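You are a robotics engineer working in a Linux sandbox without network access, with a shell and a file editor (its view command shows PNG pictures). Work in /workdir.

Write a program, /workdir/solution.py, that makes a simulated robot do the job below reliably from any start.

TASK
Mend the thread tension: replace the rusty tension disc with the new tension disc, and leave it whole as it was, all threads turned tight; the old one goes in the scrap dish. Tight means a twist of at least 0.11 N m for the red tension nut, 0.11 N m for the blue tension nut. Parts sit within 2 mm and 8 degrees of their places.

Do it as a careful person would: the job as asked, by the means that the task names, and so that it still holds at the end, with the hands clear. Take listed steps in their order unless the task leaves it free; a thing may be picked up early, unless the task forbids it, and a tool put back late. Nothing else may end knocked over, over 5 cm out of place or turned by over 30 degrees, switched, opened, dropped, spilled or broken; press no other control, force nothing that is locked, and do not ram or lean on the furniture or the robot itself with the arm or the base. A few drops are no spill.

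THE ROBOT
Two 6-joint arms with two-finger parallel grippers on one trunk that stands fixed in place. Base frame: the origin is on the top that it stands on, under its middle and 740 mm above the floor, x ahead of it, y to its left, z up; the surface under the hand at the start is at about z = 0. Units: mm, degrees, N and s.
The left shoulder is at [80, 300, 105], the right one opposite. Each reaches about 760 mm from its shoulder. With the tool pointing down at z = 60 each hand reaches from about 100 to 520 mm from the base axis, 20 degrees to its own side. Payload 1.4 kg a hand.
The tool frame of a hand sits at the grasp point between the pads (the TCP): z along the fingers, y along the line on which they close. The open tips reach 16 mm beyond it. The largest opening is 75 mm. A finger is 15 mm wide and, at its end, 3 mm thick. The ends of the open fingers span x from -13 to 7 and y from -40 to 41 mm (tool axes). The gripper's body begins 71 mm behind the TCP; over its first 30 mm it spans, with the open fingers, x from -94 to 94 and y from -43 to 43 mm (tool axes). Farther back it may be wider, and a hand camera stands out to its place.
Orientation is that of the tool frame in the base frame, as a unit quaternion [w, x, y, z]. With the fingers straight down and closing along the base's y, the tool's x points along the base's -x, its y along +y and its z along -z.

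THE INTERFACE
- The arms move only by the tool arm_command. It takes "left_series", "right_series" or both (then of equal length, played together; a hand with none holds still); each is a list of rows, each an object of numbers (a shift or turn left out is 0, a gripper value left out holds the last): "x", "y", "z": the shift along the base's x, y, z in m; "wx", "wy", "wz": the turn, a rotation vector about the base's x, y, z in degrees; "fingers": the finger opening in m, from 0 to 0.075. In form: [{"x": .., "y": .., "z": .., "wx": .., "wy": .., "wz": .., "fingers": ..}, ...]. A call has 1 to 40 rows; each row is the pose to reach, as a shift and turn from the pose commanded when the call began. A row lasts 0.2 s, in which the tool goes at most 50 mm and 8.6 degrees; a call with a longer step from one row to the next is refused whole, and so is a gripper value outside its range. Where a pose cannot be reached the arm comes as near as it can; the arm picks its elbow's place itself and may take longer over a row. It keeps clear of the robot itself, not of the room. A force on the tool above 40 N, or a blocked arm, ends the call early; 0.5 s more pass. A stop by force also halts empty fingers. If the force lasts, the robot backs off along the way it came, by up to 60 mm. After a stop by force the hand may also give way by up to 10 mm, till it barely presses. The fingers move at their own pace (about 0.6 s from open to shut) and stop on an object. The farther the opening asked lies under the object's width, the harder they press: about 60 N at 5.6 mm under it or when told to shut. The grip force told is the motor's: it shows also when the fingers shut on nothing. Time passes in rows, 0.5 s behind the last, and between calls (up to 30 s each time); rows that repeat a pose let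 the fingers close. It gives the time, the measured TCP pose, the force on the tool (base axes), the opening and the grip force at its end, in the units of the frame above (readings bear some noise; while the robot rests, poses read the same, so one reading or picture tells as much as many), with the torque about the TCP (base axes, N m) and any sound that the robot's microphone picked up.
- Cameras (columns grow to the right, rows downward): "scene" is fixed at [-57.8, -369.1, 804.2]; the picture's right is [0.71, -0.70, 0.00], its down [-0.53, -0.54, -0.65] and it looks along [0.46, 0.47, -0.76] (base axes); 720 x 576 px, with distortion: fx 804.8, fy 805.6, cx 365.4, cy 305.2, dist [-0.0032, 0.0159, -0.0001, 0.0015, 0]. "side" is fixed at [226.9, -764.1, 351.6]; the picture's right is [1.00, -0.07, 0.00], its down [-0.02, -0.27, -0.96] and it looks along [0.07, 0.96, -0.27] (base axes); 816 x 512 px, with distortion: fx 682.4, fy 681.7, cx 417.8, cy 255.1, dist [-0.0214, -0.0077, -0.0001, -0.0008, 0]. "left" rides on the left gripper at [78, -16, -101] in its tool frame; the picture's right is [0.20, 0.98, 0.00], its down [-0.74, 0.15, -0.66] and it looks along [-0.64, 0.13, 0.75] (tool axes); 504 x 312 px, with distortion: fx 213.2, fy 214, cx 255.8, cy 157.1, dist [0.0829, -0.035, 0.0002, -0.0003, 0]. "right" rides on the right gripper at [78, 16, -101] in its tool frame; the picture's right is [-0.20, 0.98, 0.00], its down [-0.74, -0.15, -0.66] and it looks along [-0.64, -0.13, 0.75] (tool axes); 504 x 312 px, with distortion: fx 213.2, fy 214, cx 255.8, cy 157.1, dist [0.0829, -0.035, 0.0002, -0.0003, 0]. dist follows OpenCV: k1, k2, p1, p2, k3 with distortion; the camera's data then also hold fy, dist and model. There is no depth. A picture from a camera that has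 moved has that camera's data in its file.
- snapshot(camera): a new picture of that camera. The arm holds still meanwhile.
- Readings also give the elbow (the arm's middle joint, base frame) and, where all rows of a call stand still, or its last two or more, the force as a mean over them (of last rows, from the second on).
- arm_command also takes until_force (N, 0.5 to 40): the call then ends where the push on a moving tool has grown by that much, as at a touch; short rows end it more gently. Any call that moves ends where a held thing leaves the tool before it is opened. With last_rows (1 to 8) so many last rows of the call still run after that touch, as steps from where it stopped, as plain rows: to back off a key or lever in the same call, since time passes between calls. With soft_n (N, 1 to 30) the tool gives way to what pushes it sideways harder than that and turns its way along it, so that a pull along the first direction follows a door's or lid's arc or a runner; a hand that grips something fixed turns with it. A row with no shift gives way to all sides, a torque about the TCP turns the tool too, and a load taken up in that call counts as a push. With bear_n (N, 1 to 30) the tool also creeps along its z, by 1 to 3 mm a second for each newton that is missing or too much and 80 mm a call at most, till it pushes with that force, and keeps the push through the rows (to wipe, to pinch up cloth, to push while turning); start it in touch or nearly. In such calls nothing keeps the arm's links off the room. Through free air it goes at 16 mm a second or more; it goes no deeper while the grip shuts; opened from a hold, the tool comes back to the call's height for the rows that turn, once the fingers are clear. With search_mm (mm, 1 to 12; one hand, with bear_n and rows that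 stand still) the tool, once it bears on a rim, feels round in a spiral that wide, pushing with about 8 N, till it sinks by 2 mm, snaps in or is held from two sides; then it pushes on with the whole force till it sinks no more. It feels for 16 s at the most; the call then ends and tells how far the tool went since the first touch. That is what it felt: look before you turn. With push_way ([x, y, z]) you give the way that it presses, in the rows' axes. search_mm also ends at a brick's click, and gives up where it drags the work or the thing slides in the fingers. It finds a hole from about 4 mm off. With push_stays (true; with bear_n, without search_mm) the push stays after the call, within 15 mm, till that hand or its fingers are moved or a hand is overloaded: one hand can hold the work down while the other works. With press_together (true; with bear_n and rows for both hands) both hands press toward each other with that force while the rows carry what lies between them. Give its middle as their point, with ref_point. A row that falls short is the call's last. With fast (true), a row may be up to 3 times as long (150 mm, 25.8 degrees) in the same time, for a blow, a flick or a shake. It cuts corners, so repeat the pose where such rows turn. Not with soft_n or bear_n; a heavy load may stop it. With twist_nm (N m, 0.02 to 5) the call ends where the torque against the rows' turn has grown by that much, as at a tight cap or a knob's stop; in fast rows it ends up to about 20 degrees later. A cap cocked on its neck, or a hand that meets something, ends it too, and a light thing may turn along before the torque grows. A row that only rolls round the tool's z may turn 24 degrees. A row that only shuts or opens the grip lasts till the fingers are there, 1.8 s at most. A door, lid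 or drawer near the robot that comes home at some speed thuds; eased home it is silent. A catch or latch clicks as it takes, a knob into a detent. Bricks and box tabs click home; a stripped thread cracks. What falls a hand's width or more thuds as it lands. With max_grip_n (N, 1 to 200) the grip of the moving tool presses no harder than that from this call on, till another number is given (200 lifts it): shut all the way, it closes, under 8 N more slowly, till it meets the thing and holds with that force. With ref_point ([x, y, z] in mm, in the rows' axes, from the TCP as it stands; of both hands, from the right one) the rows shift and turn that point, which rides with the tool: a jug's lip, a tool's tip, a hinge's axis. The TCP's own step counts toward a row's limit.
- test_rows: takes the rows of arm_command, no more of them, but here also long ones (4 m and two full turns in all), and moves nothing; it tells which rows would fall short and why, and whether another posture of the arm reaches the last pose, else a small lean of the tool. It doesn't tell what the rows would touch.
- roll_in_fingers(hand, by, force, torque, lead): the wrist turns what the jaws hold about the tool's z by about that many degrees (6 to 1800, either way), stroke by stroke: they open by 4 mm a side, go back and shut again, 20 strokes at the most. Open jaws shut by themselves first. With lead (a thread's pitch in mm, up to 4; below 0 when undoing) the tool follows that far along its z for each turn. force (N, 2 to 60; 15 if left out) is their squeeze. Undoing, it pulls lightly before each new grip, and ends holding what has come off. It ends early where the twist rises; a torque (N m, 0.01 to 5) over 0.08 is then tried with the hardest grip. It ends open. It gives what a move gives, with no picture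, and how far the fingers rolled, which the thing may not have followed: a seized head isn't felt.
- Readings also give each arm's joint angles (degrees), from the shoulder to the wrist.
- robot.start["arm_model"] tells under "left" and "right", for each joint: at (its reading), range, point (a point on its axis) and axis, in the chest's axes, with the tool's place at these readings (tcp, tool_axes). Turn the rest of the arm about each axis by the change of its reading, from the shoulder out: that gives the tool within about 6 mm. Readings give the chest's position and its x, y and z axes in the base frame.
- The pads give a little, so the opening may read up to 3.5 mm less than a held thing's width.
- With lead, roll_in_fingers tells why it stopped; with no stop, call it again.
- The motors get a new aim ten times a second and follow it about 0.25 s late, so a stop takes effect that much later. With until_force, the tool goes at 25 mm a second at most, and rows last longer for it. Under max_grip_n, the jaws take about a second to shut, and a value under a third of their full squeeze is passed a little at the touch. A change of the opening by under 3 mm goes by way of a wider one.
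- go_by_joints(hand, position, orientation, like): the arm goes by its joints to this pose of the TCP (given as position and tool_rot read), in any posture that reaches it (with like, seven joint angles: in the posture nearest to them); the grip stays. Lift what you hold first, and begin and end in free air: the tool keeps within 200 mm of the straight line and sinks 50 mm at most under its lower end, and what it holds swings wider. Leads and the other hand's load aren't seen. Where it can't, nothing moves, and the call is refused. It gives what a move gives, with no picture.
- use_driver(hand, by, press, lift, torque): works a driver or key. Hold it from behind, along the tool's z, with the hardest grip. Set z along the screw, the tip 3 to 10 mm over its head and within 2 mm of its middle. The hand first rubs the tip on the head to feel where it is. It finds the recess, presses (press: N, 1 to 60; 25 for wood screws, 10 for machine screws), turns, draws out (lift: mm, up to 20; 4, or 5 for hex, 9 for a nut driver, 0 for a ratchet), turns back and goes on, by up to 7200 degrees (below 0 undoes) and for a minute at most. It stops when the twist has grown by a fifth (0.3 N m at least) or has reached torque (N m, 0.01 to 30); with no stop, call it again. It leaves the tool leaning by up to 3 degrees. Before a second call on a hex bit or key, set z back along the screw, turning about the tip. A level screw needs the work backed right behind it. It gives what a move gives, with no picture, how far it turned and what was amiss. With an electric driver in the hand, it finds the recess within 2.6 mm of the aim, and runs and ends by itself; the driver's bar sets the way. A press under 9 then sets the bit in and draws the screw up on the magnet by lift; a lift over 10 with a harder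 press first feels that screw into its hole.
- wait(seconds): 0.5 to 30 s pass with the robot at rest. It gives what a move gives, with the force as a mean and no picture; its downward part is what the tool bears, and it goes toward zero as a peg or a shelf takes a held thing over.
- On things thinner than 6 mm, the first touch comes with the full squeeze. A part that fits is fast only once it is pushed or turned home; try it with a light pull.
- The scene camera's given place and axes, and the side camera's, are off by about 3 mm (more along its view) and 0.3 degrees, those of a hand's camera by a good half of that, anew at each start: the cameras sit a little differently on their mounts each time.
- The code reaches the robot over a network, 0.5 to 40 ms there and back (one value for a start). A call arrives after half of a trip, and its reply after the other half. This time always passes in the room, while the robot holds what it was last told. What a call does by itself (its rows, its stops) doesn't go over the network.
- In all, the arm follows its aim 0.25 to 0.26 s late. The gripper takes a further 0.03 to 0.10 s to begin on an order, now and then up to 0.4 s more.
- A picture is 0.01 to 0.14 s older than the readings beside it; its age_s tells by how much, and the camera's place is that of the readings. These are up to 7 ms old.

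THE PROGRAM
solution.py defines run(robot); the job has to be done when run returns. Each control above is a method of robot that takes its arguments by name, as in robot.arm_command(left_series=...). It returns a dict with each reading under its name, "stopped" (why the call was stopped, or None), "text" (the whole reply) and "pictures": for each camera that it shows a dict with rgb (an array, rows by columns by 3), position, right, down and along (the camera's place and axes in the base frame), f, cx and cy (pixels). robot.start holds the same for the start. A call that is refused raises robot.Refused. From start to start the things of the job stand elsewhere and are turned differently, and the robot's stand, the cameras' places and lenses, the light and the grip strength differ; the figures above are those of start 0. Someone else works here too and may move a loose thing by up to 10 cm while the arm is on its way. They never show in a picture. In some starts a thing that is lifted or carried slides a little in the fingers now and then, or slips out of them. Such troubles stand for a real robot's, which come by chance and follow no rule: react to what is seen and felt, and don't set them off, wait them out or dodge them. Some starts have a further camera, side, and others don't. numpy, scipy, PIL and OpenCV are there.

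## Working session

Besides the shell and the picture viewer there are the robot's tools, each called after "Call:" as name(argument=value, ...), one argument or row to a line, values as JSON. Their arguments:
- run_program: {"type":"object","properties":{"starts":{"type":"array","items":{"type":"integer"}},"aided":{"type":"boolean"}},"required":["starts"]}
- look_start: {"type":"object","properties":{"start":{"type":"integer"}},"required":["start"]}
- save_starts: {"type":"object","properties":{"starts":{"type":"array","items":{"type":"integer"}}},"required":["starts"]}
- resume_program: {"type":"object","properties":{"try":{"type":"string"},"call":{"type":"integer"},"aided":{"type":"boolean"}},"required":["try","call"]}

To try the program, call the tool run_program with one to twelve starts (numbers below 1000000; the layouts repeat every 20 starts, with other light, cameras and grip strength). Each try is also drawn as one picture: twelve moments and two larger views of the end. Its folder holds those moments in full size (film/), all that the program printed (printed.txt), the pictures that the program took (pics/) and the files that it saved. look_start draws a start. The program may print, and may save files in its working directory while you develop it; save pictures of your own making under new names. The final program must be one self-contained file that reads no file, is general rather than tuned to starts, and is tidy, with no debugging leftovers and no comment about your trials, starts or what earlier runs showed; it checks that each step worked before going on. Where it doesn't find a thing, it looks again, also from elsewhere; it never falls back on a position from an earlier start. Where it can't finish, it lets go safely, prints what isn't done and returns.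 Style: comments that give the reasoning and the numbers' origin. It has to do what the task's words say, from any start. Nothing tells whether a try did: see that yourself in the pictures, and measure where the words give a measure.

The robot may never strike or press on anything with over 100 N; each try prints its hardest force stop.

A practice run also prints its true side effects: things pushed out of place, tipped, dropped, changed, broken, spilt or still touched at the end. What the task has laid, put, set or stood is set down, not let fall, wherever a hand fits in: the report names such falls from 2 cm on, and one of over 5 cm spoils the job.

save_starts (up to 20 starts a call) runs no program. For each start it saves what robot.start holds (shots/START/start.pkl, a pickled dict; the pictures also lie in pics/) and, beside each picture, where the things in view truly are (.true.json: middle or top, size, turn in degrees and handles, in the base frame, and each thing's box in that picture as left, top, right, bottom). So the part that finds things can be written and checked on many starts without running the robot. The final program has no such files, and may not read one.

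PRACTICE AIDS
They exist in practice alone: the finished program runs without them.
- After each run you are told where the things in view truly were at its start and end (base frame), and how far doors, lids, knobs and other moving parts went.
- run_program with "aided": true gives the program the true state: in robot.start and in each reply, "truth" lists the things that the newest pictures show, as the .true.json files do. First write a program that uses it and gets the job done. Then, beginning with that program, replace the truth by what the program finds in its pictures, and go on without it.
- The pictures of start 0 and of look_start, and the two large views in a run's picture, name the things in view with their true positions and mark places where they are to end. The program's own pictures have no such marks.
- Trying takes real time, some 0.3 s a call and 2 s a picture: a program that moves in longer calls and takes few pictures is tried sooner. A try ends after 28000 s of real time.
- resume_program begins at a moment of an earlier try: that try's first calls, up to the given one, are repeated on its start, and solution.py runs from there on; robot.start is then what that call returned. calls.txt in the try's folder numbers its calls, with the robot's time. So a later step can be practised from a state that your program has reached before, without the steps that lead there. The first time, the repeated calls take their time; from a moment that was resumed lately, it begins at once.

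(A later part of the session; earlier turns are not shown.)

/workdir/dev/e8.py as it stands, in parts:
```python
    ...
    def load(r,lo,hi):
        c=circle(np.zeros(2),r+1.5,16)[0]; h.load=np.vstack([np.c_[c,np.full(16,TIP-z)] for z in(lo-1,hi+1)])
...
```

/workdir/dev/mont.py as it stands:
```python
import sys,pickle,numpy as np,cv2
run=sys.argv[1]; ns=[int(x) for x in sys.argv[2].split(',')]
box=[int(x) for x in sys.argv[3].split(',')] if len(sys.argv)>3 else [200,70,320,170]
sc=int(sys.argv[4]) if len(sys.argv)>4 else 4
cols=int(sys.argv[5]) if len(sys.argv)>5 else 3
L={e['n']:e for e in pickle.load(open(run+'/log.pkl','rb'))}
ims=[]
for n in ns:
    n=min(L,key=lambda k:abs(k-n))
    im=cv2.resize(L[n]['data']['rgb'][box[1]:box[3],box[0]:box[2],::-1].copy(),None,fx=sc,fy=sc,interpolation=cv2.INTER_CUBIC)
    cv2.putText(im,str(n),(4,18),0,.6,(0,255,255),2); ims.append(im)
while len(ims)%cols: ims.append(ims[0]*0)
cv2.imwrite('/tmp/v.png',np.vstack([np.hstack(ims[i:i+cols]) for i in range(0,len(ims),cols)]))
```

Call:
run_program(
  starts=[13,1,4,7],
  aided=true,
)

```text
start 13: the program ran to its end; ended at 354 s after 216 calls; force stops 0; side effects: none; picture: runs/016_start13/film.png
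truly, at the start (base frame, mm): tension block middle [262.0, 38.0, 52.0], turned -74.0 degrees; felt pad middle [249.0, 82.0, 54.0], turned -74.0 degrees; tension disc middle [231.0, 201.0, 22.0], turned -85.0 degrees; tension disc middle [249.0, 82.0, 61.0], turned -74.0 degrees; felt pad middle [249.0, 82.0, 65.0], turned -74.0 degrees; spring cup middle [249.0, 82.0, 70.0], turned -74.0 degrees; cone spring middle [249.0, 82.0, 79.0], turned -74.0 degrees; stop washer middle [249.0, 82.0, 90.0], turned -74.0 degrees; felt pad middle [274.0, -5.0, 54.0], turned -74.0 degrees; tension disc middle [274.0, -5.0, 58.0], turned -74.0 degrees; tension disc middle [274.0, -5.0, 61.0], turned -74.0 degrees; felt pad middle [274.0, -5.0, 65.0], turned -74.0 degrees; spring cup middle [274.0, -5.0, 71.0], turned -74.0 degrees; cone spring middle [274.0, -5.0, 79.0], turned -74.0 degrees; stop washer middle [274.0, -5.0, 90.0], turned -74.0 degrees; red tension nut middle [249.0, 82.0, 100.0], turned -74.0 degrees
truly, at the end (base frame, mm): tension block middle [262.0, 38.0, 52.0], turned -74.0 degrees; felt pad middle [249.0, 82.0, 54.0], turned -75.0 degrees; tension disc middle [230.0, 201.0, 22.0], turned -85.0 degrees; tension disc middle [214.0, 379.0, 22.0], turned -67.0 degrees; felt pad middle [289.0, 326.0, 22.0], turned -66.0 degrees; spring cup middle [294.0, 267.0, 24.0], turned -66.0 degrees; cone spring middle [256.0, 293.0, 15.0], turned -66.0 degrees; stop washer middle [283.0, 386.0, 22.0], turned -65.0 degrees; felt pad middle [274.0, -5.0, 54.0], turned -74.0 degrees; tension disc middle [274.0, -5.0, 58.0], turned -74.0 degrees; tension disc middle [274.0, -5.0, 61.0], turned -74.0 degrees; felt pad middle [274.0, -5.0, 65.0], turned -74.0 degrees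; spring cup middle [274.0, -5.0, 71.0], turned -74.0 degrees; cone spring middle [274.0, -5.0, 79.0], turned -74.0 degrees; stop washer middle [274.0, -5.0, 90.0], turned -74.0 degrees; red tension nut middle [300.0, 207.0, 28.0], turned -58.0 degrees
 -0.2  0.6]
[140 230s]      contact move: foot z 21.1 lag [ 0.17 -0.31 -0.29]  F [0.2 0.7 0.7]
[141 231s]      contact move: foot z 19.9 lag [ 0.78 -0.57  0.59]  F [-0.5 -0.3  3.3]
[142 232s] == take upper disc
[149 243s]    settled block z 59.0 [-0.5  -0.67  0.53] in 2
[151 248s]      contact move: foot z 109.5 lag [-1.05  0.6   0.51]  F [-1.5  0.1 -2.7]
[151 248s]    took [ 1.28  0.   15.27] open 30.2 55.9
[154 252s]    load upper disc [ 1.28  0.   15.27] -> [ 1.38  0.   15.27] open 30.2 true [216.0, 380.0, 119.0] [116.0, 121.0] tilt 2 est [226.02 389.8  117.07]
[160 261s]    settled tray z 35.4 [ 0.29 -0.39 -0.2 ] in 3
[161 263s]      contact move: foot z 27.4 lag [ 0.46 -0.28 -0.05]  F [-0.1 -0.3  1.2]
[162 264s]      contact move: foot z 21.5 lag [ 0.69 -0.61  0.13]  F [ 1.1 -0.1  0.8]
[163 265s]      contact move: foot z 19.8 lag [ 0.45 -0.01  0.53]  F [ 1.4 -0.7  3.2]
[164 266s] == take rusty disc
[171 277s]    settled block z 54.5 [-0.45  0.09  0.23] in 2
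[173 282s]      contact move: foot z 108.7 lag [-1.1  -0.05 -0.31]  F [-0.1  0.9 -2. ]
[173 282s]    took [ 1.32 -0.   13.88] open 30.5 56.3
[173 282s] == scrap real 358 in calls 348
[176 285s]    dish None
[178 287s]    dish None
[180 289s]    dish None
[182 293s]    dish None
[184 296s]    dish (array([ 290. , -187.5]), np.float32(0.573076))
[187 302s]    dish (array([ 295., -185.]), np.float32(0.6638599))
[191 320s] == take new disc
[197 329s]    settled tray z 18.0 [-0.47 -0.22 -0.1 ] in 2
[206 341s]    settled tray z 18.0 [-0.09 -0.22 -0.3 ] in 2
[213 351s]    settled tray z 18.0 [ 1.46  0.21 -0.14] in 1
Not done: the new disc is not where it should be.
  T tension block [262.0, 38.0, 52.0] [0.0, 104.0] 0
  T felt pad [249.0, 82.0, 54.0] [52.0, 56.0] 0
  T tension disc [230.0, 201.0, 22.0] [20.0, 24.0] 180
  T tension disc [214.0, 379.0, 22.0] [20.0, 24.0] 0
  T felt pad [289.0, 326.0, 22.0] [20.0, 24.0] 0
  T spring cup [294.0, 267.0, 24.0] [20.0, 27.0] 0
  T cone spring [256.0, 293.0, 15.0] [6.0, 24.0] 0
  T stop washer [283.0, 386.0, 22.0] [20.0, 24.0] 0
  T felt pad [274.0, -5.0, 54.0] [52.0, 56.0] 0
  T tension disc [274.0, -5.0, 58.0] [56.0, 60.0] 180
  T tension disc [274.0, -5.0, 61.0] [60.0, 63.0] 0
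  T felt pad [274.0, -5.0, 65.0] [63.0, 67.0] 0
  T spring cup [274.0, -5.0, 71.0] [67.0, 74.0] 0
  T cone spring [274.0, -5.0, 79.0] [70.0, 88.0] 0
  T stop washer [274.0, -5.0, 90.0] [88.0, 92.0] 0
  T red tension nut [300.0, 207.0, 28.0] [20.0, 35.0] 0
[216 354s] real 413 in calls 397

start 1: the program ran to its end; ended at 118 s after 64 calls; force stops 0; side effects: none; picture: runs/016_start1/film.png
truly, at the start (base frame, mm): tension block middle [241.0, -49.0, 52.0], turned -73.0 degrees; felt pad middle [227.0, -6.0, 54.0], turned -73.0 degrees; tension disc middle [225.0, 142.0, 22.0], turned -87.0 degrees; tension disc middle [227.0, -6.0, 61.0], turned -73.0 degrees; felt pad middle [227.0, -6.0, 65.0], turned -73.0 degrees; spring cup middle [227.0, -6.0, 70.0], turned -73.0 degrees; cone spring middle [227.0, -6.0, 79.0], turned -73.0 degrees; stop washer middle [227.0, -6.0, 90.0], turned -73.0 degrees; felt pad middle [254.0, -92.0, 54.0], turned -73.0 degrees; tension disc middle [254.0, -92.0, 58.0], turned -73.0 degrees; tension disc middle [254.0, -92.0, 61.0], turned -73.0 degrees; felt pad middle [254.0, -92.0, 65.0], turned -73.0 degrees; spring cup middle [254.0, -92.0, 71.0], turned -73.0 degrees; cone spring middle [254.0, -92.0, 79.0], turned -73.0 degrees; stop washer middle [254.0, -92.0, 90.0], turned -73.0 degrees; red tension nut middle [227.0, -6.0, 100.0], turned -73.0 degrees
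truly, at the end (base frame, mm): tension block middle [241.0, -49.0, 52.0], turned -73.0 degrees; felt pad middle [227.0, -6.0, 54.0], turned -73.0 degrees; tension disc middle [225.0, 142.0, 22.0], turned -87.0 degrees; tension disc middle [227.0, -6.0, 61.0], turned -73.0 degrees; felt pad middle [227.0, -6.0, 65.0], turned -73.0 degrees; spring cup middle [227.0, -6.0, 70.0], turned -73.0 degrees; cone spring middle [227.0, -6.0, 79.0], turned -73.0 degrees; stop washer middle [227.0, -6.0, 90.0], turned -73.0 degrees; felt pad middle [254.0, -92.0, 54.0], turned -72.0 degrees; tension disc middle [254.0, -92.0, 58.0], turned -73.0 degrees; tension disc middle [254.0, -92.0, 61.0], turned -73.0 degrees; felt pad middle [254.0, -92.0, 65.0], turned -73.0 degrees; spring cup middle [254.0, -92.0, 71.0], turned -73.0 degrees; cone spring middle [254.0, -92.0, 79.0], turned -73.0 degrees; stop washer middle [254.0, -92.0, 90.0], turned -73.0 degrees; red tension nut middle [248.0, 210.0, 14.0], turned -138.0 degrees
s] == survey real 2 in calls 2
[5 5s]      fit block share 0.80 n 154 shift [-3.6  13.34 -1.98]
[5 5s]      fit tray share 0.83 n 352 shift [-3.31 -2.82  3.82]
[5 5s] == unscrew real 4 in calls 3
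[7 8s]      fit block share 0.89 n 178 shift [-2.26 -5.1  -1.63]
[9 11s]    settled block z 91.5 [-0.43  0.01 -0.38] in 1
[13 18s]      roll tips z 92.1 lag [-0.01 -1.11 -4.  ] tz -0.02 q6 103 lag 0.2 23.6 25.8
[17 28s]      roll tips z 92.6 lag [ 0.3  -0.72 -4.13] tz -0.04 q6 103 lag 0.3 23.8 31.5
[21 36s]      roll tips z 91.5 lag [ 0.2  -0.31 -5.84] tz -0.06 q6 104 lag 0.0 23.8 26.4
[25 45s]      roll tips z 93.2 lag [ 0.41 -0.33 -4.76] tz -0.02 q6 103 lag 0.3 23.9 25.7
[29 54s]      roll tips z 93.6 lag [ 0.52 -0.44 -4.98] tz -0.04 q6 104 lag -0.2 23.8 26.5
[33 62s]      roll tips z 95.1 lag [ 0.33 -0.46 -4.09] tz -0.05 q6 103 lag 0.5 23.8 26.0
[37 71s]      roll tips z 94.7 lag [ 0.12 -0.34 -5.12] tz -0.04 q6 103 lag 0.4 23.9 26.3
[41 80s]      roll tips z 95.7 lag [ 0.42 -0.46 -4.77] tz -0.04 q6 103 lag 0.4 23.8 26.1
[45 89s]      roll tips z 95.5 lag [ 0.22 -0.95 -5.57] tz -0.04 q6 103 lag 0.0 24.0 26.3
[49 97s]      roll tips z 102.0 lag [-0.92 -0.09  0.28] tz -0.04 q6 103 lag 0.1 23.6 31.2
[50 98s]      roll tips z 106.3 lag [-1.29 -0.12  0.59] tz -0.02 q6 104 lag -0.1 23.6 30.9
[54 104s]    load red nut [ 0.    0.   14.55] -> [ 0.3   0.   14.55] open 23.6 true [294.0, 206.0, 128.0] [120.0, 136.0] tilt 0 est [293.81 194.2  118.32]
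[63 118s]    >> arm_command ['stopped in row 9 (left hand): the held thing left the tool; the commanded pose is now the measured one']
Not done: the red nut slipped out of the fingers.
  T tension block [241.0, -49.0, 52.0] [0.0, 104.0] 0
  T felt pad [227.0, -6.0, 54.0] [52.0, 56.0] 0
  T tension disc [225.0, 142.0, 22.0] [20.0, 24.0] 180
  T tension disc [227.0, -6.0, 61.0] [59.0, 63.0] 0
  T felt pad [227.0, -6.0, 65.0] [63.0, 67.0] 0
  T spring cup [227.0, -6.0, 70.0] [67.0, 74.0] 0
  T cone spring [227.0, -6.0, 79.0] [70.0, 88.0] 0
  T stop washer [227.0, -6.0, 90.0] [88.0, 92.0] 0
  T felt pad [254.0, -92.0, 54.0] [52.0, 56.0] 0
  T tension disc [254.0, -92.0, 58.0] [56.0, 60.0] 180
  T tension disc [254.0, -92.0, 61.0] [60.0, 63.0] 0
  T felt pad [254.0, -92.0, 65.0] [63.0, 67.0] 0
  T spring cup [254.0, -92.0, 71.0] [67.0, 74.0] 0
  T cone spring [254.0, -92.0, 79.0] [70.0, 88.0] 0
  T stop washer [254.0, -92.0, 90.0] [88.0, 92.0] 0
  T red tension nut [248.0, 210.0, 14.0] [6.0, 21.0] 180
[64 118s] real 232 in calls 229

start 4: the program ran to its end; ended at 180 s after 113 calls; force stops 0; side effects: tension red spring is still touched; picture: runs/016_start4/film.png
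truly, at the start (base frame, mm): tension block middle [142.0, 84.0, 52.0], turned -86.0 degrees; tension disc middle [175.0, 266.0, 22.0], turned -85.0 degrees; tension disc middle [139.0, 129.0, 61.0], turned -86.0 degrees; felt pad middle [139.0, 129.0, 65.0], turned -86.0 degrees; spring cup middle [139.0, 129.0, 70.0], turned -86.0 degrees; cone spring middle [139.0, 129.0, 79.0], turned -86.0 degrees; stop washer middle [139.0, 129.0, 90.0], turned -86.0 degrees; tension disc middle [145.0, 39.0, 58.0], turned -86.0 degrees; tension disc middle [145.0, 39.0, 61.0], turned -86.0 degrees; felt pad middle [145.0, 39.0, 65.0], turned -86.0 degrees; spring cup middle [145.0, 39.0, 71.0], turned -86.0 degrees; cone spring middle [145.0, 39.0, 79.0], turned -86.0 degrees; stop washer middle [145.0, 39.0, 90.0], turned -86.0 degrees; red tension nut middle [139.0, 129.0, 100.0], turned -86.0 degrees; blue tension nut middle [145.0, 39.0, 99.0], turned -86.0 degrees; rusty tension disc middle [139.0, 129.0, 58.0], turned -86.0 degrees
truly, at the end (base frame, mm): tension block middle [142.0, 84.0, 52.0], turned -86.0 degrees; tension disc middle [175.0, 266.0, 22.0], turned -85.0 degrees; tension disc middle [139.0, 129.0, 61.0], turned -86.0 degrees; felt pad middle [139.0, 129.0, 65.0], turned -86.0 degrees; spring cup middle [139.0, 129.0, 70.0], turned -86.0 degrees; cone spring middle [203.0, 360.0, 18.0], turned -65.0 degrees; tension disc middle [145.0, 39.0, 58.0], turned -86.0 degrees; tension disc middle [145.0, 39.0, 61.0], turned -86.0 degrees; felt pad middle [145.0, 39.0, 65.0], turned -86.0 degrees; spring cup middle [145.0, 39.0, 71.0], turned -86.0 degrees; cone spring middle [145.0, 39.0, 79.0], turned -86.0 degrees; stop washer middle [145.0, 39.0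, 90.0], turned -86.0 degrees; red tension nut middle [231.0, 452.0, 28.0], turned -45.0 degrees; blue tension nut middle [145.0, 39.0, 99.0], turned -86.0 degrees; rusty tension disc middle [139.0, 129.0, 58.0], turned -86.0 degrees; scrap dish top [295.0, 146.0, 4.0], turned -15.0 degrees
.4 [ 0.1  -0.29 -0.02] in 2
[83 145s]      contact move: foot z 27.6 lag [-1.24 -0.14  0.22]  F [-0.4  0.   1.7]
[84 146s]      contact move: foot z 20.6 lag [-0.89  0.02 -0.78]  F [ 0.9 -0.4  2.3]
[85 147s]      contact move: foot z 20.6 lag [-0.91  0.23  1.3 ]  F [ 0.9 -0.1  4.6]
[86 148s] == take spring
[93 159s]    settled block z 75.0 [ 0.05 -0.32  0.45] in 2
[100 167s]    settled block z 75.0 [-0.14  0.15  0.49] in 1
[102 172s]      contact move: foot z 110.7 lag [ 0.35 -0.37  1.72]  F [-1.   0.7 -1.2]
[102 172s]    took [ 0.8  -0.   20.67] open 17.0 15.2
[105 175s]    load spring [ 0.8  -0.   20.67] -> [ 0.95  0.   20.67] open 17.0 true [205.0, 360.0, 127.0] [118.0, 136.0] tilt 1 est [221.12 357.06 117.99]
[106 177s]    >> arm_command ["left hand out of reach, approached as far as the arm can: row 10 (row 10: the arm would meet the robot's body; short by 9.0 mm and 2.0 degrees)"]
[108 178s]    >> arm_command ["left hand out of reach, approached as far as the arm can: row 2 (row 2: the arm would meet the robot's body; short by 14.0 mm and 3.0 degrees)"]
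[110 179s]    >> arm_command ["left hand out of reach, approached as far as the arm can: row 1 (row 1: the arm would meet the robot's body; short by 3.0 mm and 1.0 degrees)"]
[111 179s]    settled tray z 12.2 [ 0.69  1.52 -2.37] in 3
[112 180s]    >> arm_command ["left hand out of reach, approached as far as the arm can: row 2 (row 2: the arm would meet the robot's body; short by 4.0 mm and 1.0 degrees)"]
[112 180s]      contact move: foot z 9.7 lag [0.57 1.54 4.21]  F [-0.2  0.5  0.6]
Not done: the spring does not come to rest on the tray.
  T tension block [142.0, 84.0, 52.0] [0.0, 104.0] 0
  T tension disc [175.0, 266.0, 22.0] [20.0, 24.0] 180
  T tension disc [139.0, 129.0, 61.0] [59.0, 63.0] 0
  T felt pad [139.0, 129.0, 65.0] [63.0, 67.0] 0
  T spring cup [139.0, 129.0, 70.0] [67.0, 74.0] 0
  T cone spring [203.0, 360.0, 18.0] [9.0, 28.0] 1
  T stop washer [236.0, 392.0, 22.0] [20.0, 24.0] 0
  T tension disc [145.0, 39.0, 58.0] [56.0, 60.0] 180
  T tension disc [145.0, 39.0, 61.0] [60.0, 63.0] 0
  T felt pad [145.0, 39.0, 65.0] [63.0, 67.0] 0
  T spring cup [145.0, 39.0, 71.0] [67.0, 74.0] 0
  T cone spring [145.0, 39.0, 79.0] [70.0, 88.0] 0
  T stop washer [145.0, 39.0, 90.0] [88.0, 92.0] 0
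  T red tension nut [231.0, 452.0, 28.0] [20.0, 35.0] 0
  T blue tension nut [145.0, 39.0, 99.0] [92.0, 107.0] 0
  T rusty tension disc [139.0, 129.0, 58.0] [56.0, 59.0] 180
[113 180s] real 259 in calls 252

start 7: the program ran to its end; ended at 166 s after 102 calls; force stops 0; side effects: tension red nut is still touched; picture: runs/016_start7/film.png
truly, at the start (base frame, mm): tension block middle [217.0, 121.0, 52.0], turned -93.0 degrees; felt pad middle [220.0, 166.0, 54.0], turned -93.0 degrees; tension disc middle [267.0, 281.0, 22.0], turned -87.0 degrees; tension disc middle [220.0, 166.0, 61.0], turned -93.0 degrees; felt pad middle [220.0, 166.0, 65.0], turned -93.0 degrees; spring cup middle [220.0, 166.0, 70.0], turned -93.0 degrees; cone spring middle [220.0, 166.0, 79.0], turned -93.0 degrees; stop washer middle [220.0, 166.0, 90.0], turned -93.0 degrees; felt pad middle [215.0, 76.0, 54.0], turned -93.0 degrees; tension disc middle [215.0, 76.0, 58.0], turned -93.0 degrees; tension disc middle [215.0, 76.0, 61.0], turned -93.0 degrees; felt pad middle [215.0, 76.0, 65.0], turned -93.0 degrees; spring cup middle [215.0, 76.0, 71.0], turned -93.0 degrees; cone spring middle [215.0, 76.0, 79.0], turned -93.0 degrees; stop washer middle [215.0, 76.0, 90.0], turned -93.0 degrees; red tension nut middle [220.0, 166.0, 100.0], turned -93.0 degrees
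truly, at the end (base frame, mm): tension block middle [217.0, 121.0, 52.0], turned -93.0 degrees; felt pad middle [220.0, 166.0, 54.0], turned -93.0 degrees; tension disc middle [272.0, 280.0, 22.0], turned -86.0 degrees; tension disc middle [220.0, 166.0, 61.0], turned -93.0 degrees; felt pad middle [220.0, 166.0, 65.0], turned -93.0 degrees; spring cup middle [220.0, 166.0, 70.0], turned -93.0 degrees; cone spring middle [220.0, 166.0, 79.0], turned -93.0 degrees; stop washer middle [220.0, 166.0, 90.0], turned -93.0 degrees; felt pad middle [215.0, 76.0, 54.0], turned -93.0 degrees; tension disc middle [215.0, 76.0, 58.0], turned -93.0 degrees; tension disc middle [215.0, 76.0, 61.0], turned -93.0 degrees; felt pad middle [215.0, 76.0, 65.0], turned -93.0 degrees; spring cup middle [215.0, 76.0, 71.0], turned -93.0 degrees; cone spring middle [215.0, 76.0, 79.0], turned -93.0 degrees; stop washer middle [215.0, 76.0, 90.0], turned -93.0 degrees; red tension nut middle [343.0, 284.0, 28.0], turned -71.0 degrees
 1.34  1.62 -5.7 ] tz 0.01 q6 99 lag 0.3 24.1 30.8
[51 98s]      roll tips z 101.8 lag [0.88 0.17 0.06] tz -0.03 q6 99 lag -0.0 23.4 30.0
[52 99s]      roll tips z 105.8 lag [-0.15  1.13  0.1 ] tz 0.0 q6 99 lag -0.5 23.4 29.3
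[56 104s]      fit tray share 0.87 n 334 shift [-1.32 -1.75  3.16]
[56 104s]    load red nut [ 0.    0.   14.55] -> [ 3.6   0.   14.55] open 23.4 true [336.0, 283.0, 124.0] [115.0, 134.0] tilt 9 est [326.26 286.09 119.34]
[64 116s]      fit tray share 0.87 n 237 shift [4.37 1.75 0.16]
[68 121s]    settled tray z 35.4 [-1.03 -0.62  0.62] in 6
[69 123s]      contact move: foot z 34.4 lag [-0.97 -0.6   7.02]  F [2.4 0.4 9. ]
[70 126s]      contact move: foot z 34.8 lag [-1.91 -0.21  7.37] shake F [-0.7 -0.7  3.6]
[72 127s]    load red nut [ 3.6   0.   14.55] -> [ 3.6   0.   14.55] open 23.4 true [339.0, 284.0, 45.0] [35.0, 55.0] tilt 8 est [330.99 296.09  40.15]
[82 140s]    settled tray z 35.4 [-0.46 -0.09  0.85] in 5
[83 142s]      contact move: foot z 34.3 lag [-0.44  0.4   6.95]  F [2.  0.4 8.6]
[84 145s]      contact move: foot z 30.3 lag [0.31 0.42 2.87] shake F [-1.2 -0.6  1.4]
[86 146s]    load red nut [ 3.6   0.   14.55] -> [ 3.6   0.   14.55] open 23.4 true [339.0, 284.0, 43.0] [33.0, 52.0] tilt 8 est [331.01 296.76  37.85]
[98 162s]    settled tray z 35.4 [ 1.26 -0.29 -0.32] in 6
[99 164s]      contact move: foot z 26.9 lag [ 1.55 -0.38 -0.56]  F [-0.9  0.3  1.8]
[100 165s]      contact move: foot z 23.2 lag [ 2.1  -0.32  1.84]  F [-0.5 -0.1  3.4]
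[101 166s]      contact move: foot z 23.3 lag [ 1.11 -0.53  4.02]  F [3.9 0.3 5.4]
Not done: the red nut does not come to rest on the tray.
  T tension block [217.0, 121.0, 52.0] [0.0, 104.0] 0
  T felt pad [220.0, 166.0, 54.0] [52.0, 56.0] 0
  T tension disc [272.0, 280.0, 22.0] [20.0, 24.0] 180
  T tension disc [220.0, 166.0, 61.0] [59.0, 63.0] 0
  T felt pad [220.0, 166.0, 65.0] [63.0, 67.0] 0
  T spring cup [220.0, 166.0, 70.0] [67.0, 74.0] 0
  T cone spring [220.0, 166.0, 79.0] [70.0, 88.0] 0
  T stop washer [220.0, 166.0, 90.0] [88.0, 92.0] 0
  T felt pad [215.0, 76.0, 54.0] [52.0, 56.0] 0
  T tension disc [215.0, 76.0, 58.0] [56.0, 60.0] 180
  T tension disc [215.0, 76.0, 61.0] [60.0, 63.0] 0
  T felt pad [215.0, 76.0, 65.0] [63.0, 67.0] 0
  T spring cup [215.0, 76.0, 71.0] [67.0, 74.0] 0
  T cone spring [215.0, 76.0, 79.0] [70.0, 88.0] 0
  T stop washer [215.0, 76.0, 90.0] [88.0, 92.0] 0
  T red tension nut [343.0, 284.0, 28.0] [19.0, 38.0] 8
[102 166s] real 275 in calls 269
```

```bash
cd /workdir; ls -d runs/016*; cut -c1-200 runs/016_start13/printed.txt | head -220
```

```text
runs/016_start1
runs/016_start13
runs/016_start4
runs/016_start7
[1 2s]    >> arm_command ["right joints allow a turn about the tool's z of: [130.0, -110.0]"]
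[3 3s] == survey real 2 in calls 2
[5 5s]      fit block share 0.87 n 129 shift [-12.14   3.61   3.39]
[5 5s] == unscrew real 5 in calls 3
[9 11s]    settled block z 91.5 [ 0.55 -0.73 -0.86] in 1
[13 18s]      roll tips z 91.1 lag [ 0.25 -0.04 -4.98] tz -0.09 q6 104 lag 0.3 23.5 27.2
[17 26s]      roll tips z 92.4 lag [ 0.76  0.49 -4.35] tz -0.06 q6 104 lag 0.7 24.0 26.3
[21 35s]      roll tips z 93.5 lag [ 1.39  1.57 -3.84] tz -0.08 q6 104 lag 0.4 23.5 26.3
[25 44s]      roll tips z 93.3 lag [ 1.09  1.91 -4.66] tz -0.08 q6 104 lag 0.5 24.0 25.6
[29 53s]      roll tips z 93.9 lag [ 1.39  1.8  -4.66] tz -0.09 q6 104 lag 0.5 23.5 26.4
[33 61s]      roll tips z 94.0 lag [ 0.76  0.91 -5.23] tz -0.08 q6 104 lag 0.6 24.0 27.7
[37 70s]      roll tips z 95.5 lag [ 1.08  1.51 -4.39] tz -0.08 q6 104 lag 0.4 23.5 26.0
[41 79s]      roll tips z 95.9 lag [ 0.77  0.98 -4.62] tz -0.06 q6 104 lag 0.4 24.0 27.5
[45 88s]      roll tips z 96.3 lag [ 0.87  1.2  -4.77] tz -0.05 q6 104 lag 0.3 23.5 26.1
[49 96s]      roll tips z 102.8 lag [0.15 0.8  1.06] tz -0.05 q6 104 lag 0.2 24.0 27.5
[50 97s]      roll tips z 107.9 lag [0.06 0.88 2.19] tz 0.0 q6 105 lag -0.1 24.0 27.7
[54 102s]    load red nut [ 0.    0.   14.55] -> [ 1.9   0.   14.55] open 24.0 true [302.0, 205.0, 126.0] [119.0, 134.0] tilt 0 est [315.51 212.21 118.48]
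[62 114s]    settled tray z 35.4 [ 0.38 -0.55 -0.45] in 4
[63 116s]      contact move: foot z 27.3 lag [ 0.1  -0.37 -0.09]  F [0.4 0.5 0.2]
[64 118s]      contact move: foot z 21.7 lag [ 0.07 -0.49  0.27]  F [-0.1 -0.4  1.3]
[65 119s]      contact move: foot z 19.8 lag [ 0.36 -0.47  0.47]  F [ 0.1 -0.1  3. ]
[66 120s] == take washer
[75 132s]    settled block z 85.5 [-0.47  0.04  0.06] in 3
[77 135s]      contact move: foot z 110.0 lag [-0.9   0.46  0.96]  F [-0.9 -0.6 -2.4]
[77 135s]    took [ 0.73 -0.   12.68] open 20.0 55.6
[80 138s]    load washer [ 0.73 -0.   12.68] -> [ 1.08  0.   12.68] open 20.0 true [287.0, 385.0, 124.0] [122.0, 126.0] tilt 0 est [298.67 392.69 122.44]
[86 148s]    settled tray z 35.4 [ 0.13 -0.29  0.57] in 3
[87 150s]      contact move: foot z 26.1 lag [ 1.29 -0.32 -1.35]  F [-0.3 -0.7  0.2]
[88 151s]      contact move: foot z 20.5 lag [ 1.12 -0.13 -0.86]  F [ 0.1 -0.9  2.1]
[89 152s]      contact move: foot z 20.5 lag [ 0.93 -0.26  1.16]  F [1.  0.5 5.1]
[90 153s] == take spring
[97 164s]    settled block z 75.0 [-1.03 -0.85  0.27] in 2
[99 169s]      contact move: foot z 110.6 lag [-1.17  0.06  1.61]  F [-0.3 -0.2 -0.9]
[99 169s]    took [ 1.58  0.   20.44] open 17.0 12.0
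[102 172s]    load spring [ 1.58  0.   20.44] -> [ 1.73  0.   20.44] open 17.0 true [257.0, 295.0, 125.0] [116.0, 134.0] tilt 1 est [269.1  304.02 116.2 ]
[104 176s]    settled tray z 12.2 [ 0.26 -0.35  0.  ] in 1
[105 178s]      contact move: foot z 6.2 lag [ 1.02 -0.63  0.69]  F [0.3 0.7 2.2]
[106 179s] == take cup
[111 187s]    settled block z 67.8 [ 1.29  0.61 -0.02] in 1
[113 191s]      contact move: foot z 111.0 lag [-0.11 -0.41  1.95]  F [-1.7  1.1 -1.3]
[113 191s]    took [-0.96 -0.   15.93] open 27.8 56.1
[116 194s]    load cup [-0.96 -0.   15.93] -> [-0.81  0.   15.93] open 27.8 true [298.0, 266.0, 122.0] [118.0, 126.0] tilt 0 est [310.74 276.45 118.68]
[120 200s]    settled tray z 35.4 [-0.19 -0.08 -0.5 ] in 2
[121 202s]      contact move: foot z 26.8 lag [ 0.42 -0.12 -0.56]  F [ 0.3 -0.1  0.8]
[122 204s]      contact move: foot z 21.2 lag [ 0.3  -0.1  -0.24]  F [ 0.  -0.1  0.4]
[123 205s]      contact move: foot z 20.1 lag [ 0.7  -0.28  0.77]  F [-0.8 -1.2  4. ]
[124 206s] == take felt pad
[131 216s]    settled block z 63.8 [0.2  0.33 0.07] in 2
[133 220s]      contact move: foot z 108.9 lag [-0.16 -0.32 -0.1 ]  F [ 0.4  0.3 -2.9]
[133 220s]    took [ 0.11 -0.   15.92] open 26.5 56.5
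[136 223s]    load felt pad [ 0.11 -0.   15.92] -> [ 0.51  0.   15.92] open 26.5 true [291.0, 327.0, 120.0] [118.0, 122.0] tilt 0 est [302.58 338.   117.89]
[138 227s]    settled tray z 35.4 [ 0.53  0.15 -0.75] in 1
[139 229s]      contact move: foot z 26.9 lag [ 0.78 -0.21 -0.46]  F [-0.2 -0.2  0.6]
[140 230s]      contact move: foot z 21.1 lag [ 0.17 -0.31 -0.29]  F [0.2 0.7 0.7]
[141 231s]      contact move: foot z 19.9 lag [ 0.78 -0.57  0.59]  F [-0.5 -0.3  3.3]
[142 232s] == take upper disc
[149 243s]    settled block z 59.0 [-0.5  -0.67  0.53] in 2
[151 248s]      contact move: foot z 109.5 lag [-1.05  0.6   0.51]  F [-1.5  0.1 -2.7]
[151 248s]    took [ 1.28  0.   15.27] open 30.2 55.9
[154 252s]    load upper disc [ 1.28  0.   15.27] -> [ 1.38  0.   15.27] open 30.2 true [216.0, 380.0, 119.0] [116.0, 121.0] tilt 2 est [226.02 389.8  117.07]
[160 261s]    settled tray z 35.4 [ 0.29 -0.39 -0.2 ] in 3
[161 263s]      contact move: foot z 27.4 lag [ 0.46 -0.28 -0.05]  F [-0.1 -0.3  1.2]
[162 264s]      contact move: foot z 21.5 lag [ 0.69 -0.61  0.13]  F [ 1.1 -0.1  0.8]
[163 265s]      contact move: foot z 19.8 lag [ 0.45 -0.01  0.53]  F [ 1.4 -0.7  3.2]
[164 266s] == take rusty disc
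[171 277s]    settled block z 54.5 [-0.45  0.09  0.23] in 2
[173 282s]      contact move: foot z 108.7 lag [-1.1  -0.05 -0.31]  F [-0.1  0.9 -2. ]
[173 282s]    took [ 1.32 -0.   13.88] open 30.5 56.3
[173 282s] == scrap real 358 in calls 348
[176 285s]    dish None
[178 287s]    dish None
[180 289s]    dish None
[182 293s]    dish None
[184 296s]    dish (array([ 290. , -187.5]), np.float32(0.573076))
[187 302s]    dish (array([ 295., -185.]), np.float32(0.6638599))
[191 320s] == take new disc
[197 329s]    settled tray z 18.0 [-0.47 -0.22 -0.1 ] in 2
[206 341s]    settled tray z 18.0 [-0.09 -0.22 -0.3 ] in 2
[213 351s]    settled tray z 18.0 [ 1.46  0.21 -0.14] in 1
Not done: the new disc is not where it should be.
  T tension block [262.0, 38.0, 52.0] [0.0, 104.0] 0
  T felt pad [249.0, 82.0, 54.0] [52.0, 56.0] 0
  T tension disc [230.0, 201.0, 22.0] [20.0, 24.0] 180
  T tension disc [214.0, 379.0, 22.0] [20.0, 24.0] 0
  T felt pad [289.0, 326.0, 22.0] [20.0, 24.0] 0
  T spring cup [294.0, 267.0, 24.0] [20.0, 27.0] 0
  T cone spring [256.0, 293.0, 15.0] [6.0, 24.0] 0
  T stop washer [283.0, 386.0, 22.0] [20.0, 24.0] 0
  T felt pad [274.0, -5.0, 54.0] [52.0, 56.0] 0
  T tension disc [274.0, -5.0, 58.0] [56.0, 60.0] 180
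  T tension disc [274.0, -5.0, 61.0] [60.0, 63.0] 0
  T felt pad [274.0, -5.0, 65.0] [63.0, 67.0] 0
  T spring cup [274.0, -5.0, 71.0] [67.0, 74.0] 0
  T cone spring [274.0, -5.0, 79.0] [70.0, 88.0] 0
  T stop washer [274.0, -5.0, 90.0] [88.0, 92.0] 0
  T red tension nut [300.0, 207.0, 28.0] [20.0, 35.0] 0
[216 354s] real 413 in calls 397
```

```bash
cd /workdir; sed -n '1,8p;16,60p' runs/016_start7/printed.txt | cut -c1-200; tail -n 12 runs/016_start1/calls.txt; sed -n '1,32p' runs/016_start4/printed.txt | cut -c1-200; python3 - <<'E'
import pickle
L=pickle.load(open('/workdir/runs/016_start13/log.pkl','rb'))
print([(e['n'],e['opening']) for e in L[-16:]])
E
python3 dev/mont.py runs/016_start7 56,58,64,68,72,86,102 195,75,325,175 3 4; cp /tmp/v.png /tmp/a.png;  python3 dev/mont.py runs/016_start1 54,56,62,64 195,75,325,175 3 4; cp /tmp/v.png /tmp/b.png; python3 dev/mont.py runs/016_start13 193,197,206,213 195,75,325,175 3 4; python3 -c "
import cv2,numpy as np
cv2.imwrite('/tmp/v.png',np.vstack([cv2.imread('/tmp/%s.png'%n) for n in 'abv']))"
```

```text
[1 2s]    >> arm_command ["right joints allow a turn about the tool's z of: [130.0, -110.0]"]
[3 3s] == survey real 2 in calls 2
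[5 5s]      fit block share 0.98 n 185 shift [ 0.29 -3.42 -1.19]
[5 5s] == unscrew real 4 in calls 3
[11 13s]    settled block z 91.5 [ 0.57 -0.3  -0.37] in 2
[15 20s]      roll tips z 91.6 lag [ 1.67  1.77 -4.56] tz -0.05 q6 99 lag -0.1 23.8 31.1
[19 28s]      roll tips z 91.4 lag [ 0.97  1.56 -5.34] tz -0.05 q6 99 lag -0.0 23.8 30.3
[23 37s]      roll tips z 93.3 lag [ 1.02  0.65 -4.02] tz -0.07 q6 99 lag -0.3 23.8 31.2
[52 99s]      roll tips z 105.8 lag [-0.15  1.13  0.1 ] tz 0.0 q6 99 lag -0.5 23.4 29.3
[56 104s]      fit tray share 0.87 n 334 shift [-1.32 -1.75  3.16]
[56 104s]    load red nut [ 0.    0.   14.55] -> [ 3.6   0.   14.55] open 23.4 true [336.0, 283.0, 124.0] [115.0, 134.0] tilt 9 est [326.26 286.09 119.34]
[64 116s]      fit tray share 0.87 n 237 shift [4.37 1.75 0.16]
[68 121s]    settled tray z 35.4 [-1.03 -0.62  0.62] in 6
[69 123s]      contact move: foot z 34.4 lag [-0.97 -0.6   7.02]  F [2.4 0.4 9. ]
[70 126s]      contact move: foot z 34.8 lag [-1.91 -0.21  7.37] shake F [-0.7 -0.7  3.6]
[72 127s]    load red nut [ 3.6   0.   14.55] -> [ 3.6   0.   14.55] open 23.4 true [339.0, 284.0, 45.0] [35.0, 55.0] tilt 8 est [330.99 296.09  40.15]
[82 140s]    settled tray z 35.4 [-0.46 -0.09  0.85] in 5
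[83 142s]      contact move: foot z 34.3 lag [-0.44  0.4   6.95]  F [2.  0.4 8.6]
[84 145s]      contact move: foot z 30.3 lag [0.31 0.42 2.87] shake F [-1.2 -0.6  1.4]
[86 146s]    load red nut [ 3.6   0.   14.55] -> [ 3.6   0.   14.55] open 23.4 true [339.0, 284.0, 43.0] [33.0, 52.0] tilt 8 est [331.01 296.76  37.85]
[98 162s]    settled tray z 35.4 [ 1.26 -0.29 -0.32] in 6
[99 164s]      contact move: foot z 26.9 lag [ 1.55 -0.38 -0.56]  F [-0.9  0.3  1.8]
[100 165s]      contact move: foot z 23.2 lag [ 2.1  -0.32  1.84]  F [-0.5 -0.1  3.4]
[101 166s]      contact move: foot z 23.3 lag [ 1.11 -0.53  4.02]  F [3.9 0.3 5.4]
Not done: the red nut does not come to rest on the tray.
  T tension block [217.0, 121.0, 52.0] [0.0, 104.0] 0
  T felt pad [220.0, 166.0, 54.0] [52.0, 56.0] 0
  T tension disc [272.0, 280.0, 22.0] [20.0, 24.0] 180
  T tension disc [220.0, 166.0, 61.0] [59.0, 63.0] 0
  T felt pad [220.0, 166.0, 65.0] [63.0, 67.0] 0
  T spring cup [220.0, 166.0, 70.0] [67.0, 74.0] 0
  T cone spring [220.0, 166.0, 79.0] [70.0, 88.0] 0
  T stop washer [220.0, 166.0, 90.0] [88.0, 92.0] 0
  T felt pad [215.0, 76.0, 54.0] [52.0, 56.0] 0
  T tension disc [215.0, 76.0, 58.0] [56.0, 60.0] 180
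  T tension disc [215.0, 76.0, 61.0] [60.0, 63.0] 0
  T felt pad [215.0, 76.0, 65.0] [63.0, 67.0] 0
  T spring cup [215.0, 76.0, 71.0] [67.0, 74.0] 0
  T cone spring [215.0, 76.0, 79.0] [70.0, 88.0] 0
  T stop washer [215.0, 76.0, 90.0] [88.0, 92.0] 0
  T red tension nut [343.0, 284.0, 28.0] [19.0, 38.0] 8
[102 166s] real 275 in calls 269
53 104.0 s arm_command
54 104.0 s snapshot
55 107.9 s arm_command
56 107.9 s snapshot
57 110.5 s arm_command
58 110.6 s snapshot
59 113.2 s arm_command
60 113.2 s snapshot
61 115.9 s arm_command
62 115.9 s snapshot
63 118.2 s arm_command
64 118.2 s snapshot
[1 2s]    >> arm_command ["right joints allow a turn about the tool's z of: [130.0, -110.0]"]
[3 3s] == survey real 2 in calls 2
[5 5s]      fit tray share 0.98 n 88 shift [-2.4  10.52  1.52]
[5 5s]      fit tray share 0.98 n 89 shift [-4.08 10.37  2.01]
[5 5s]      fit tray share 0.96 n 87 shift [-3.93 15.01  2.13]
[7 8s]      fit tray share 0.95 n 248 shift [-14.71   7.71   1.44]
[9 12s]      fit tray share 0.00 n 0 shift [0. 0. 0.]
[9 12s] == unscrew real 9 in calls 6
[13 17s]    settled block z 91.5 [ 0.06  1.05 -0.95] in 1
[17 25s]      roll tips z 91.8 lag [ 3.62  3.84 -4.28] tz -0.03 q6 97 lag 0.6 23.8 27.3
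[21 33s]      roll tips z 91.6 lag [ 2.27  2.03 -5.1 ] tz -0.05 q6 97 lag 0.8 23.4 26.7
[25 42s]      roll tips z 92.5 lag [ 2.6   2.95 -4.84] tz -0.08 q6 97 lag 0.2 23.8 25.3
[29 50s]      roll tips z 93.2 lag [ 3.12  3.15 -4.79] tz -0.02 q6 97 lag 0.5 23.6 26.7
[33 58s]      roll tips z 93.8 lag [ 3.24  3.08 -4.86] tz -0.07 q6 97 lag 0.6 23.8 26.2
[37 66s]      roll tips z 94.3 lag [ 2.73  3.27 -4.9 ] tz -0.06 q6 97 lag 0.0 23.6 26.1
[41 74s]      roll tips z 95.2 lag [ 2.92  3.16 -4.67] tz -0.11 q6 97 lag 0.4 23.8 27.6
[45 83s]      roll tips z 95.9 lag [ 3.37  3.33 -4.54] tz -0.04 q6 97 lag 0.2 23.6 26.1
[49 91s]      roll tips z 96.6 lag [ 2.93  3.67 -4.49] tz -0.06 q6 97 lag -0.1 23.8 26.9
[53 100s]      roll tips z 102.4 lag [2.99 2.48 0.63] tz -0.06 q6 96 lag 0.9 23.6 26.5
[54 101s]      roll tips z 106.7 lag [-0.04  3.46  0.98] tz 0.04 q6 97 lag -0.0 23.6 25.7
[58 107s]    load red nut [ 0.    0.   14.55] -> [ 5.3   0.   14.55] open 23.6 true [224.0, 452.0, 127.0] [119.0, 135.0] tilt 1 est [240.33 448.8  120.05]
[64 116s]    settled tray z 35.4 [-0.26 -0.12  0.29] in 3
[65 118s]      contact move: foot z 27.9 lag [-1.35  0.52  0.56]  F [0.2 0.5 1. ]
[66 119s]      contact move: foot z 22.2 lag [-0.7  -0.18  0.77]  F [-1.4  0.4  0.7]
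[67 120s]      contact move: foot z 20.7 lag [-1.05  0.2   1.38]  F [1.3 0.2 3.2]
[68 121s] == take washer
[73 130s]    settled block z 85.5 [ 0.79 -0.15  0.18] in 1
[75 133s]      contact move: foot z 109.8 lag [-0.61 -0.32  0.75]  F [ 0.5  0.2 -2.2]
[75 133s]    took [-0.47  0.   12.75] open 19.8 56.8
[78 136s]    load washer [-0.47  0.   12.75] -> [-0.02  0.   12.75] open 19.8 true [235.0, 393.0, 124.0] [122.0, 127.0] tilt 1 est [251.08 389.23 122.13]
[82 143s]    settled tray z 35.4 [ 0.1  -0.29 -0.02] in 2
[83 145s]      contact move: foot z 27.6 lag [-1.24 -0.14  0.22]  F [-0.4  0.   1.7]
[(171, 42.2), (176, 30.5), (178, 30.5), (180, 30.5), (182, 30.5), (184, 30.5), (187, 30.5), (193, 42.5), (195, 42.5), (197, 42.5), (202, 41.8), (204, 41.8), (206, 41.8), (211, 41.8), (213, 41.8), (216, 41.8)]
```

View /tmp/v.png

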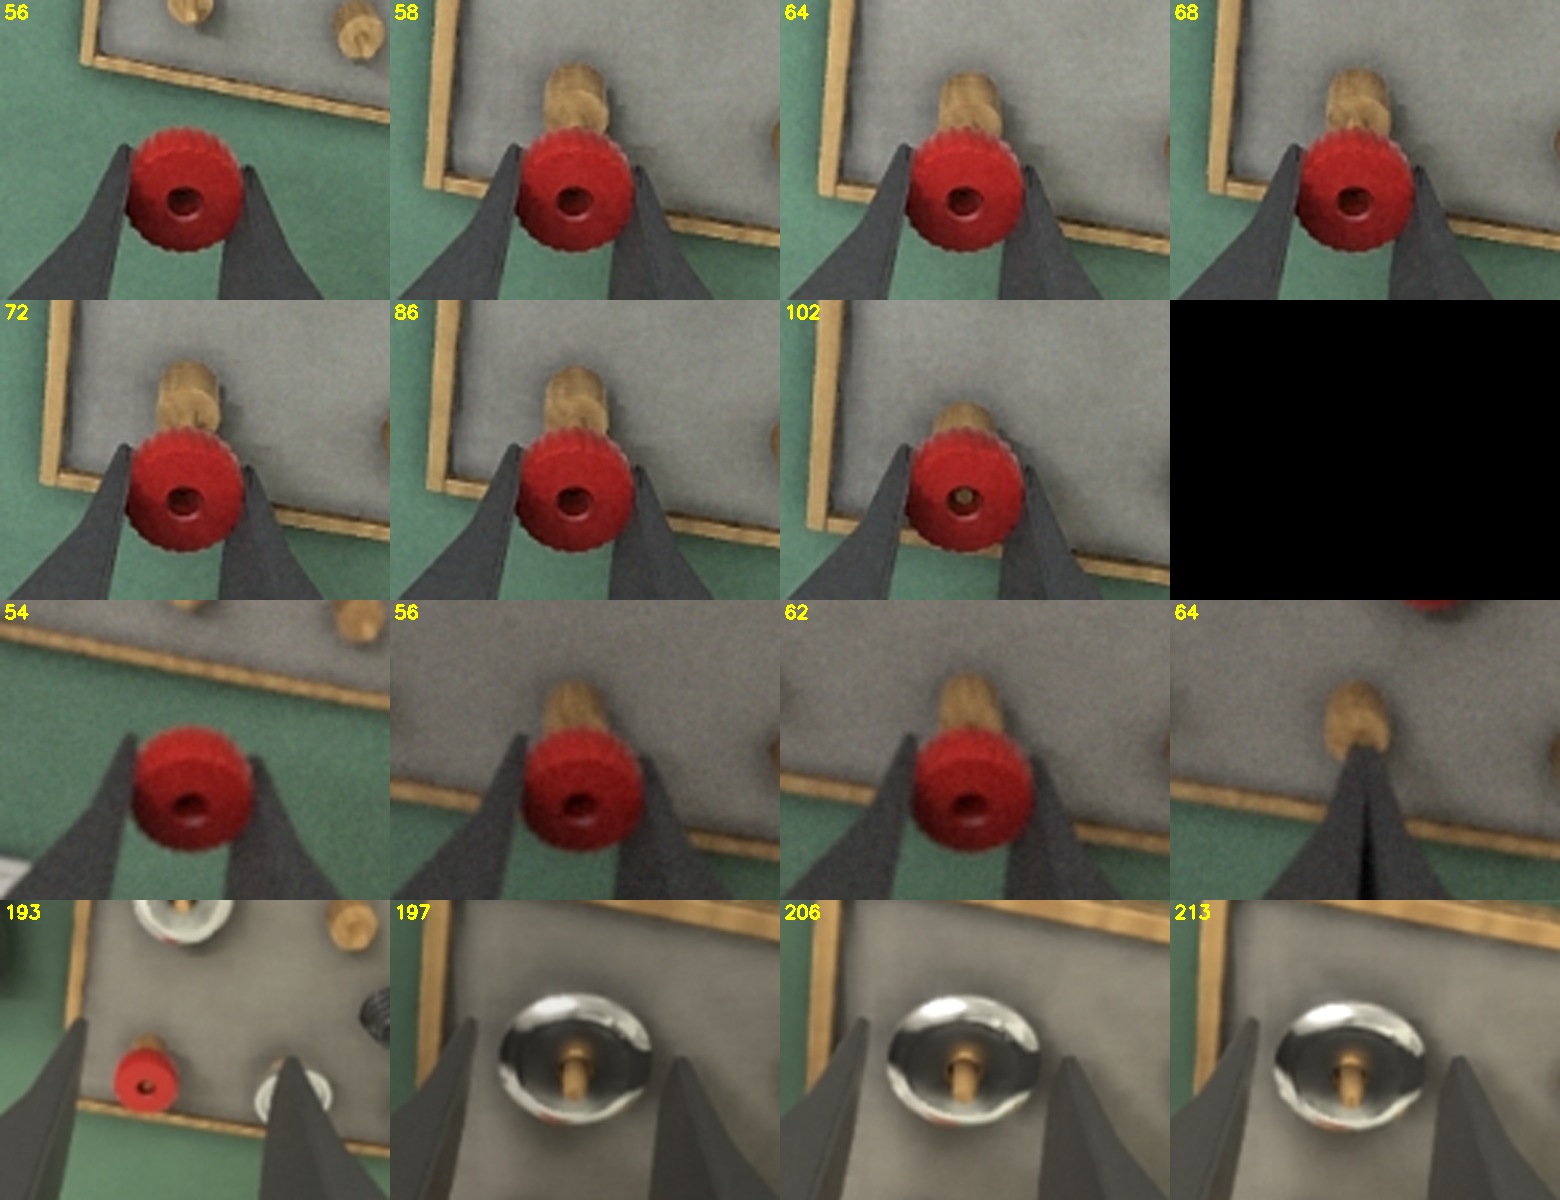

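```bash
cd /workdir; python3 dev/mont.py runs/016_start13 176,178,180,182,184,187 0,0,504,312 1 3
```

```text
(no output)
```

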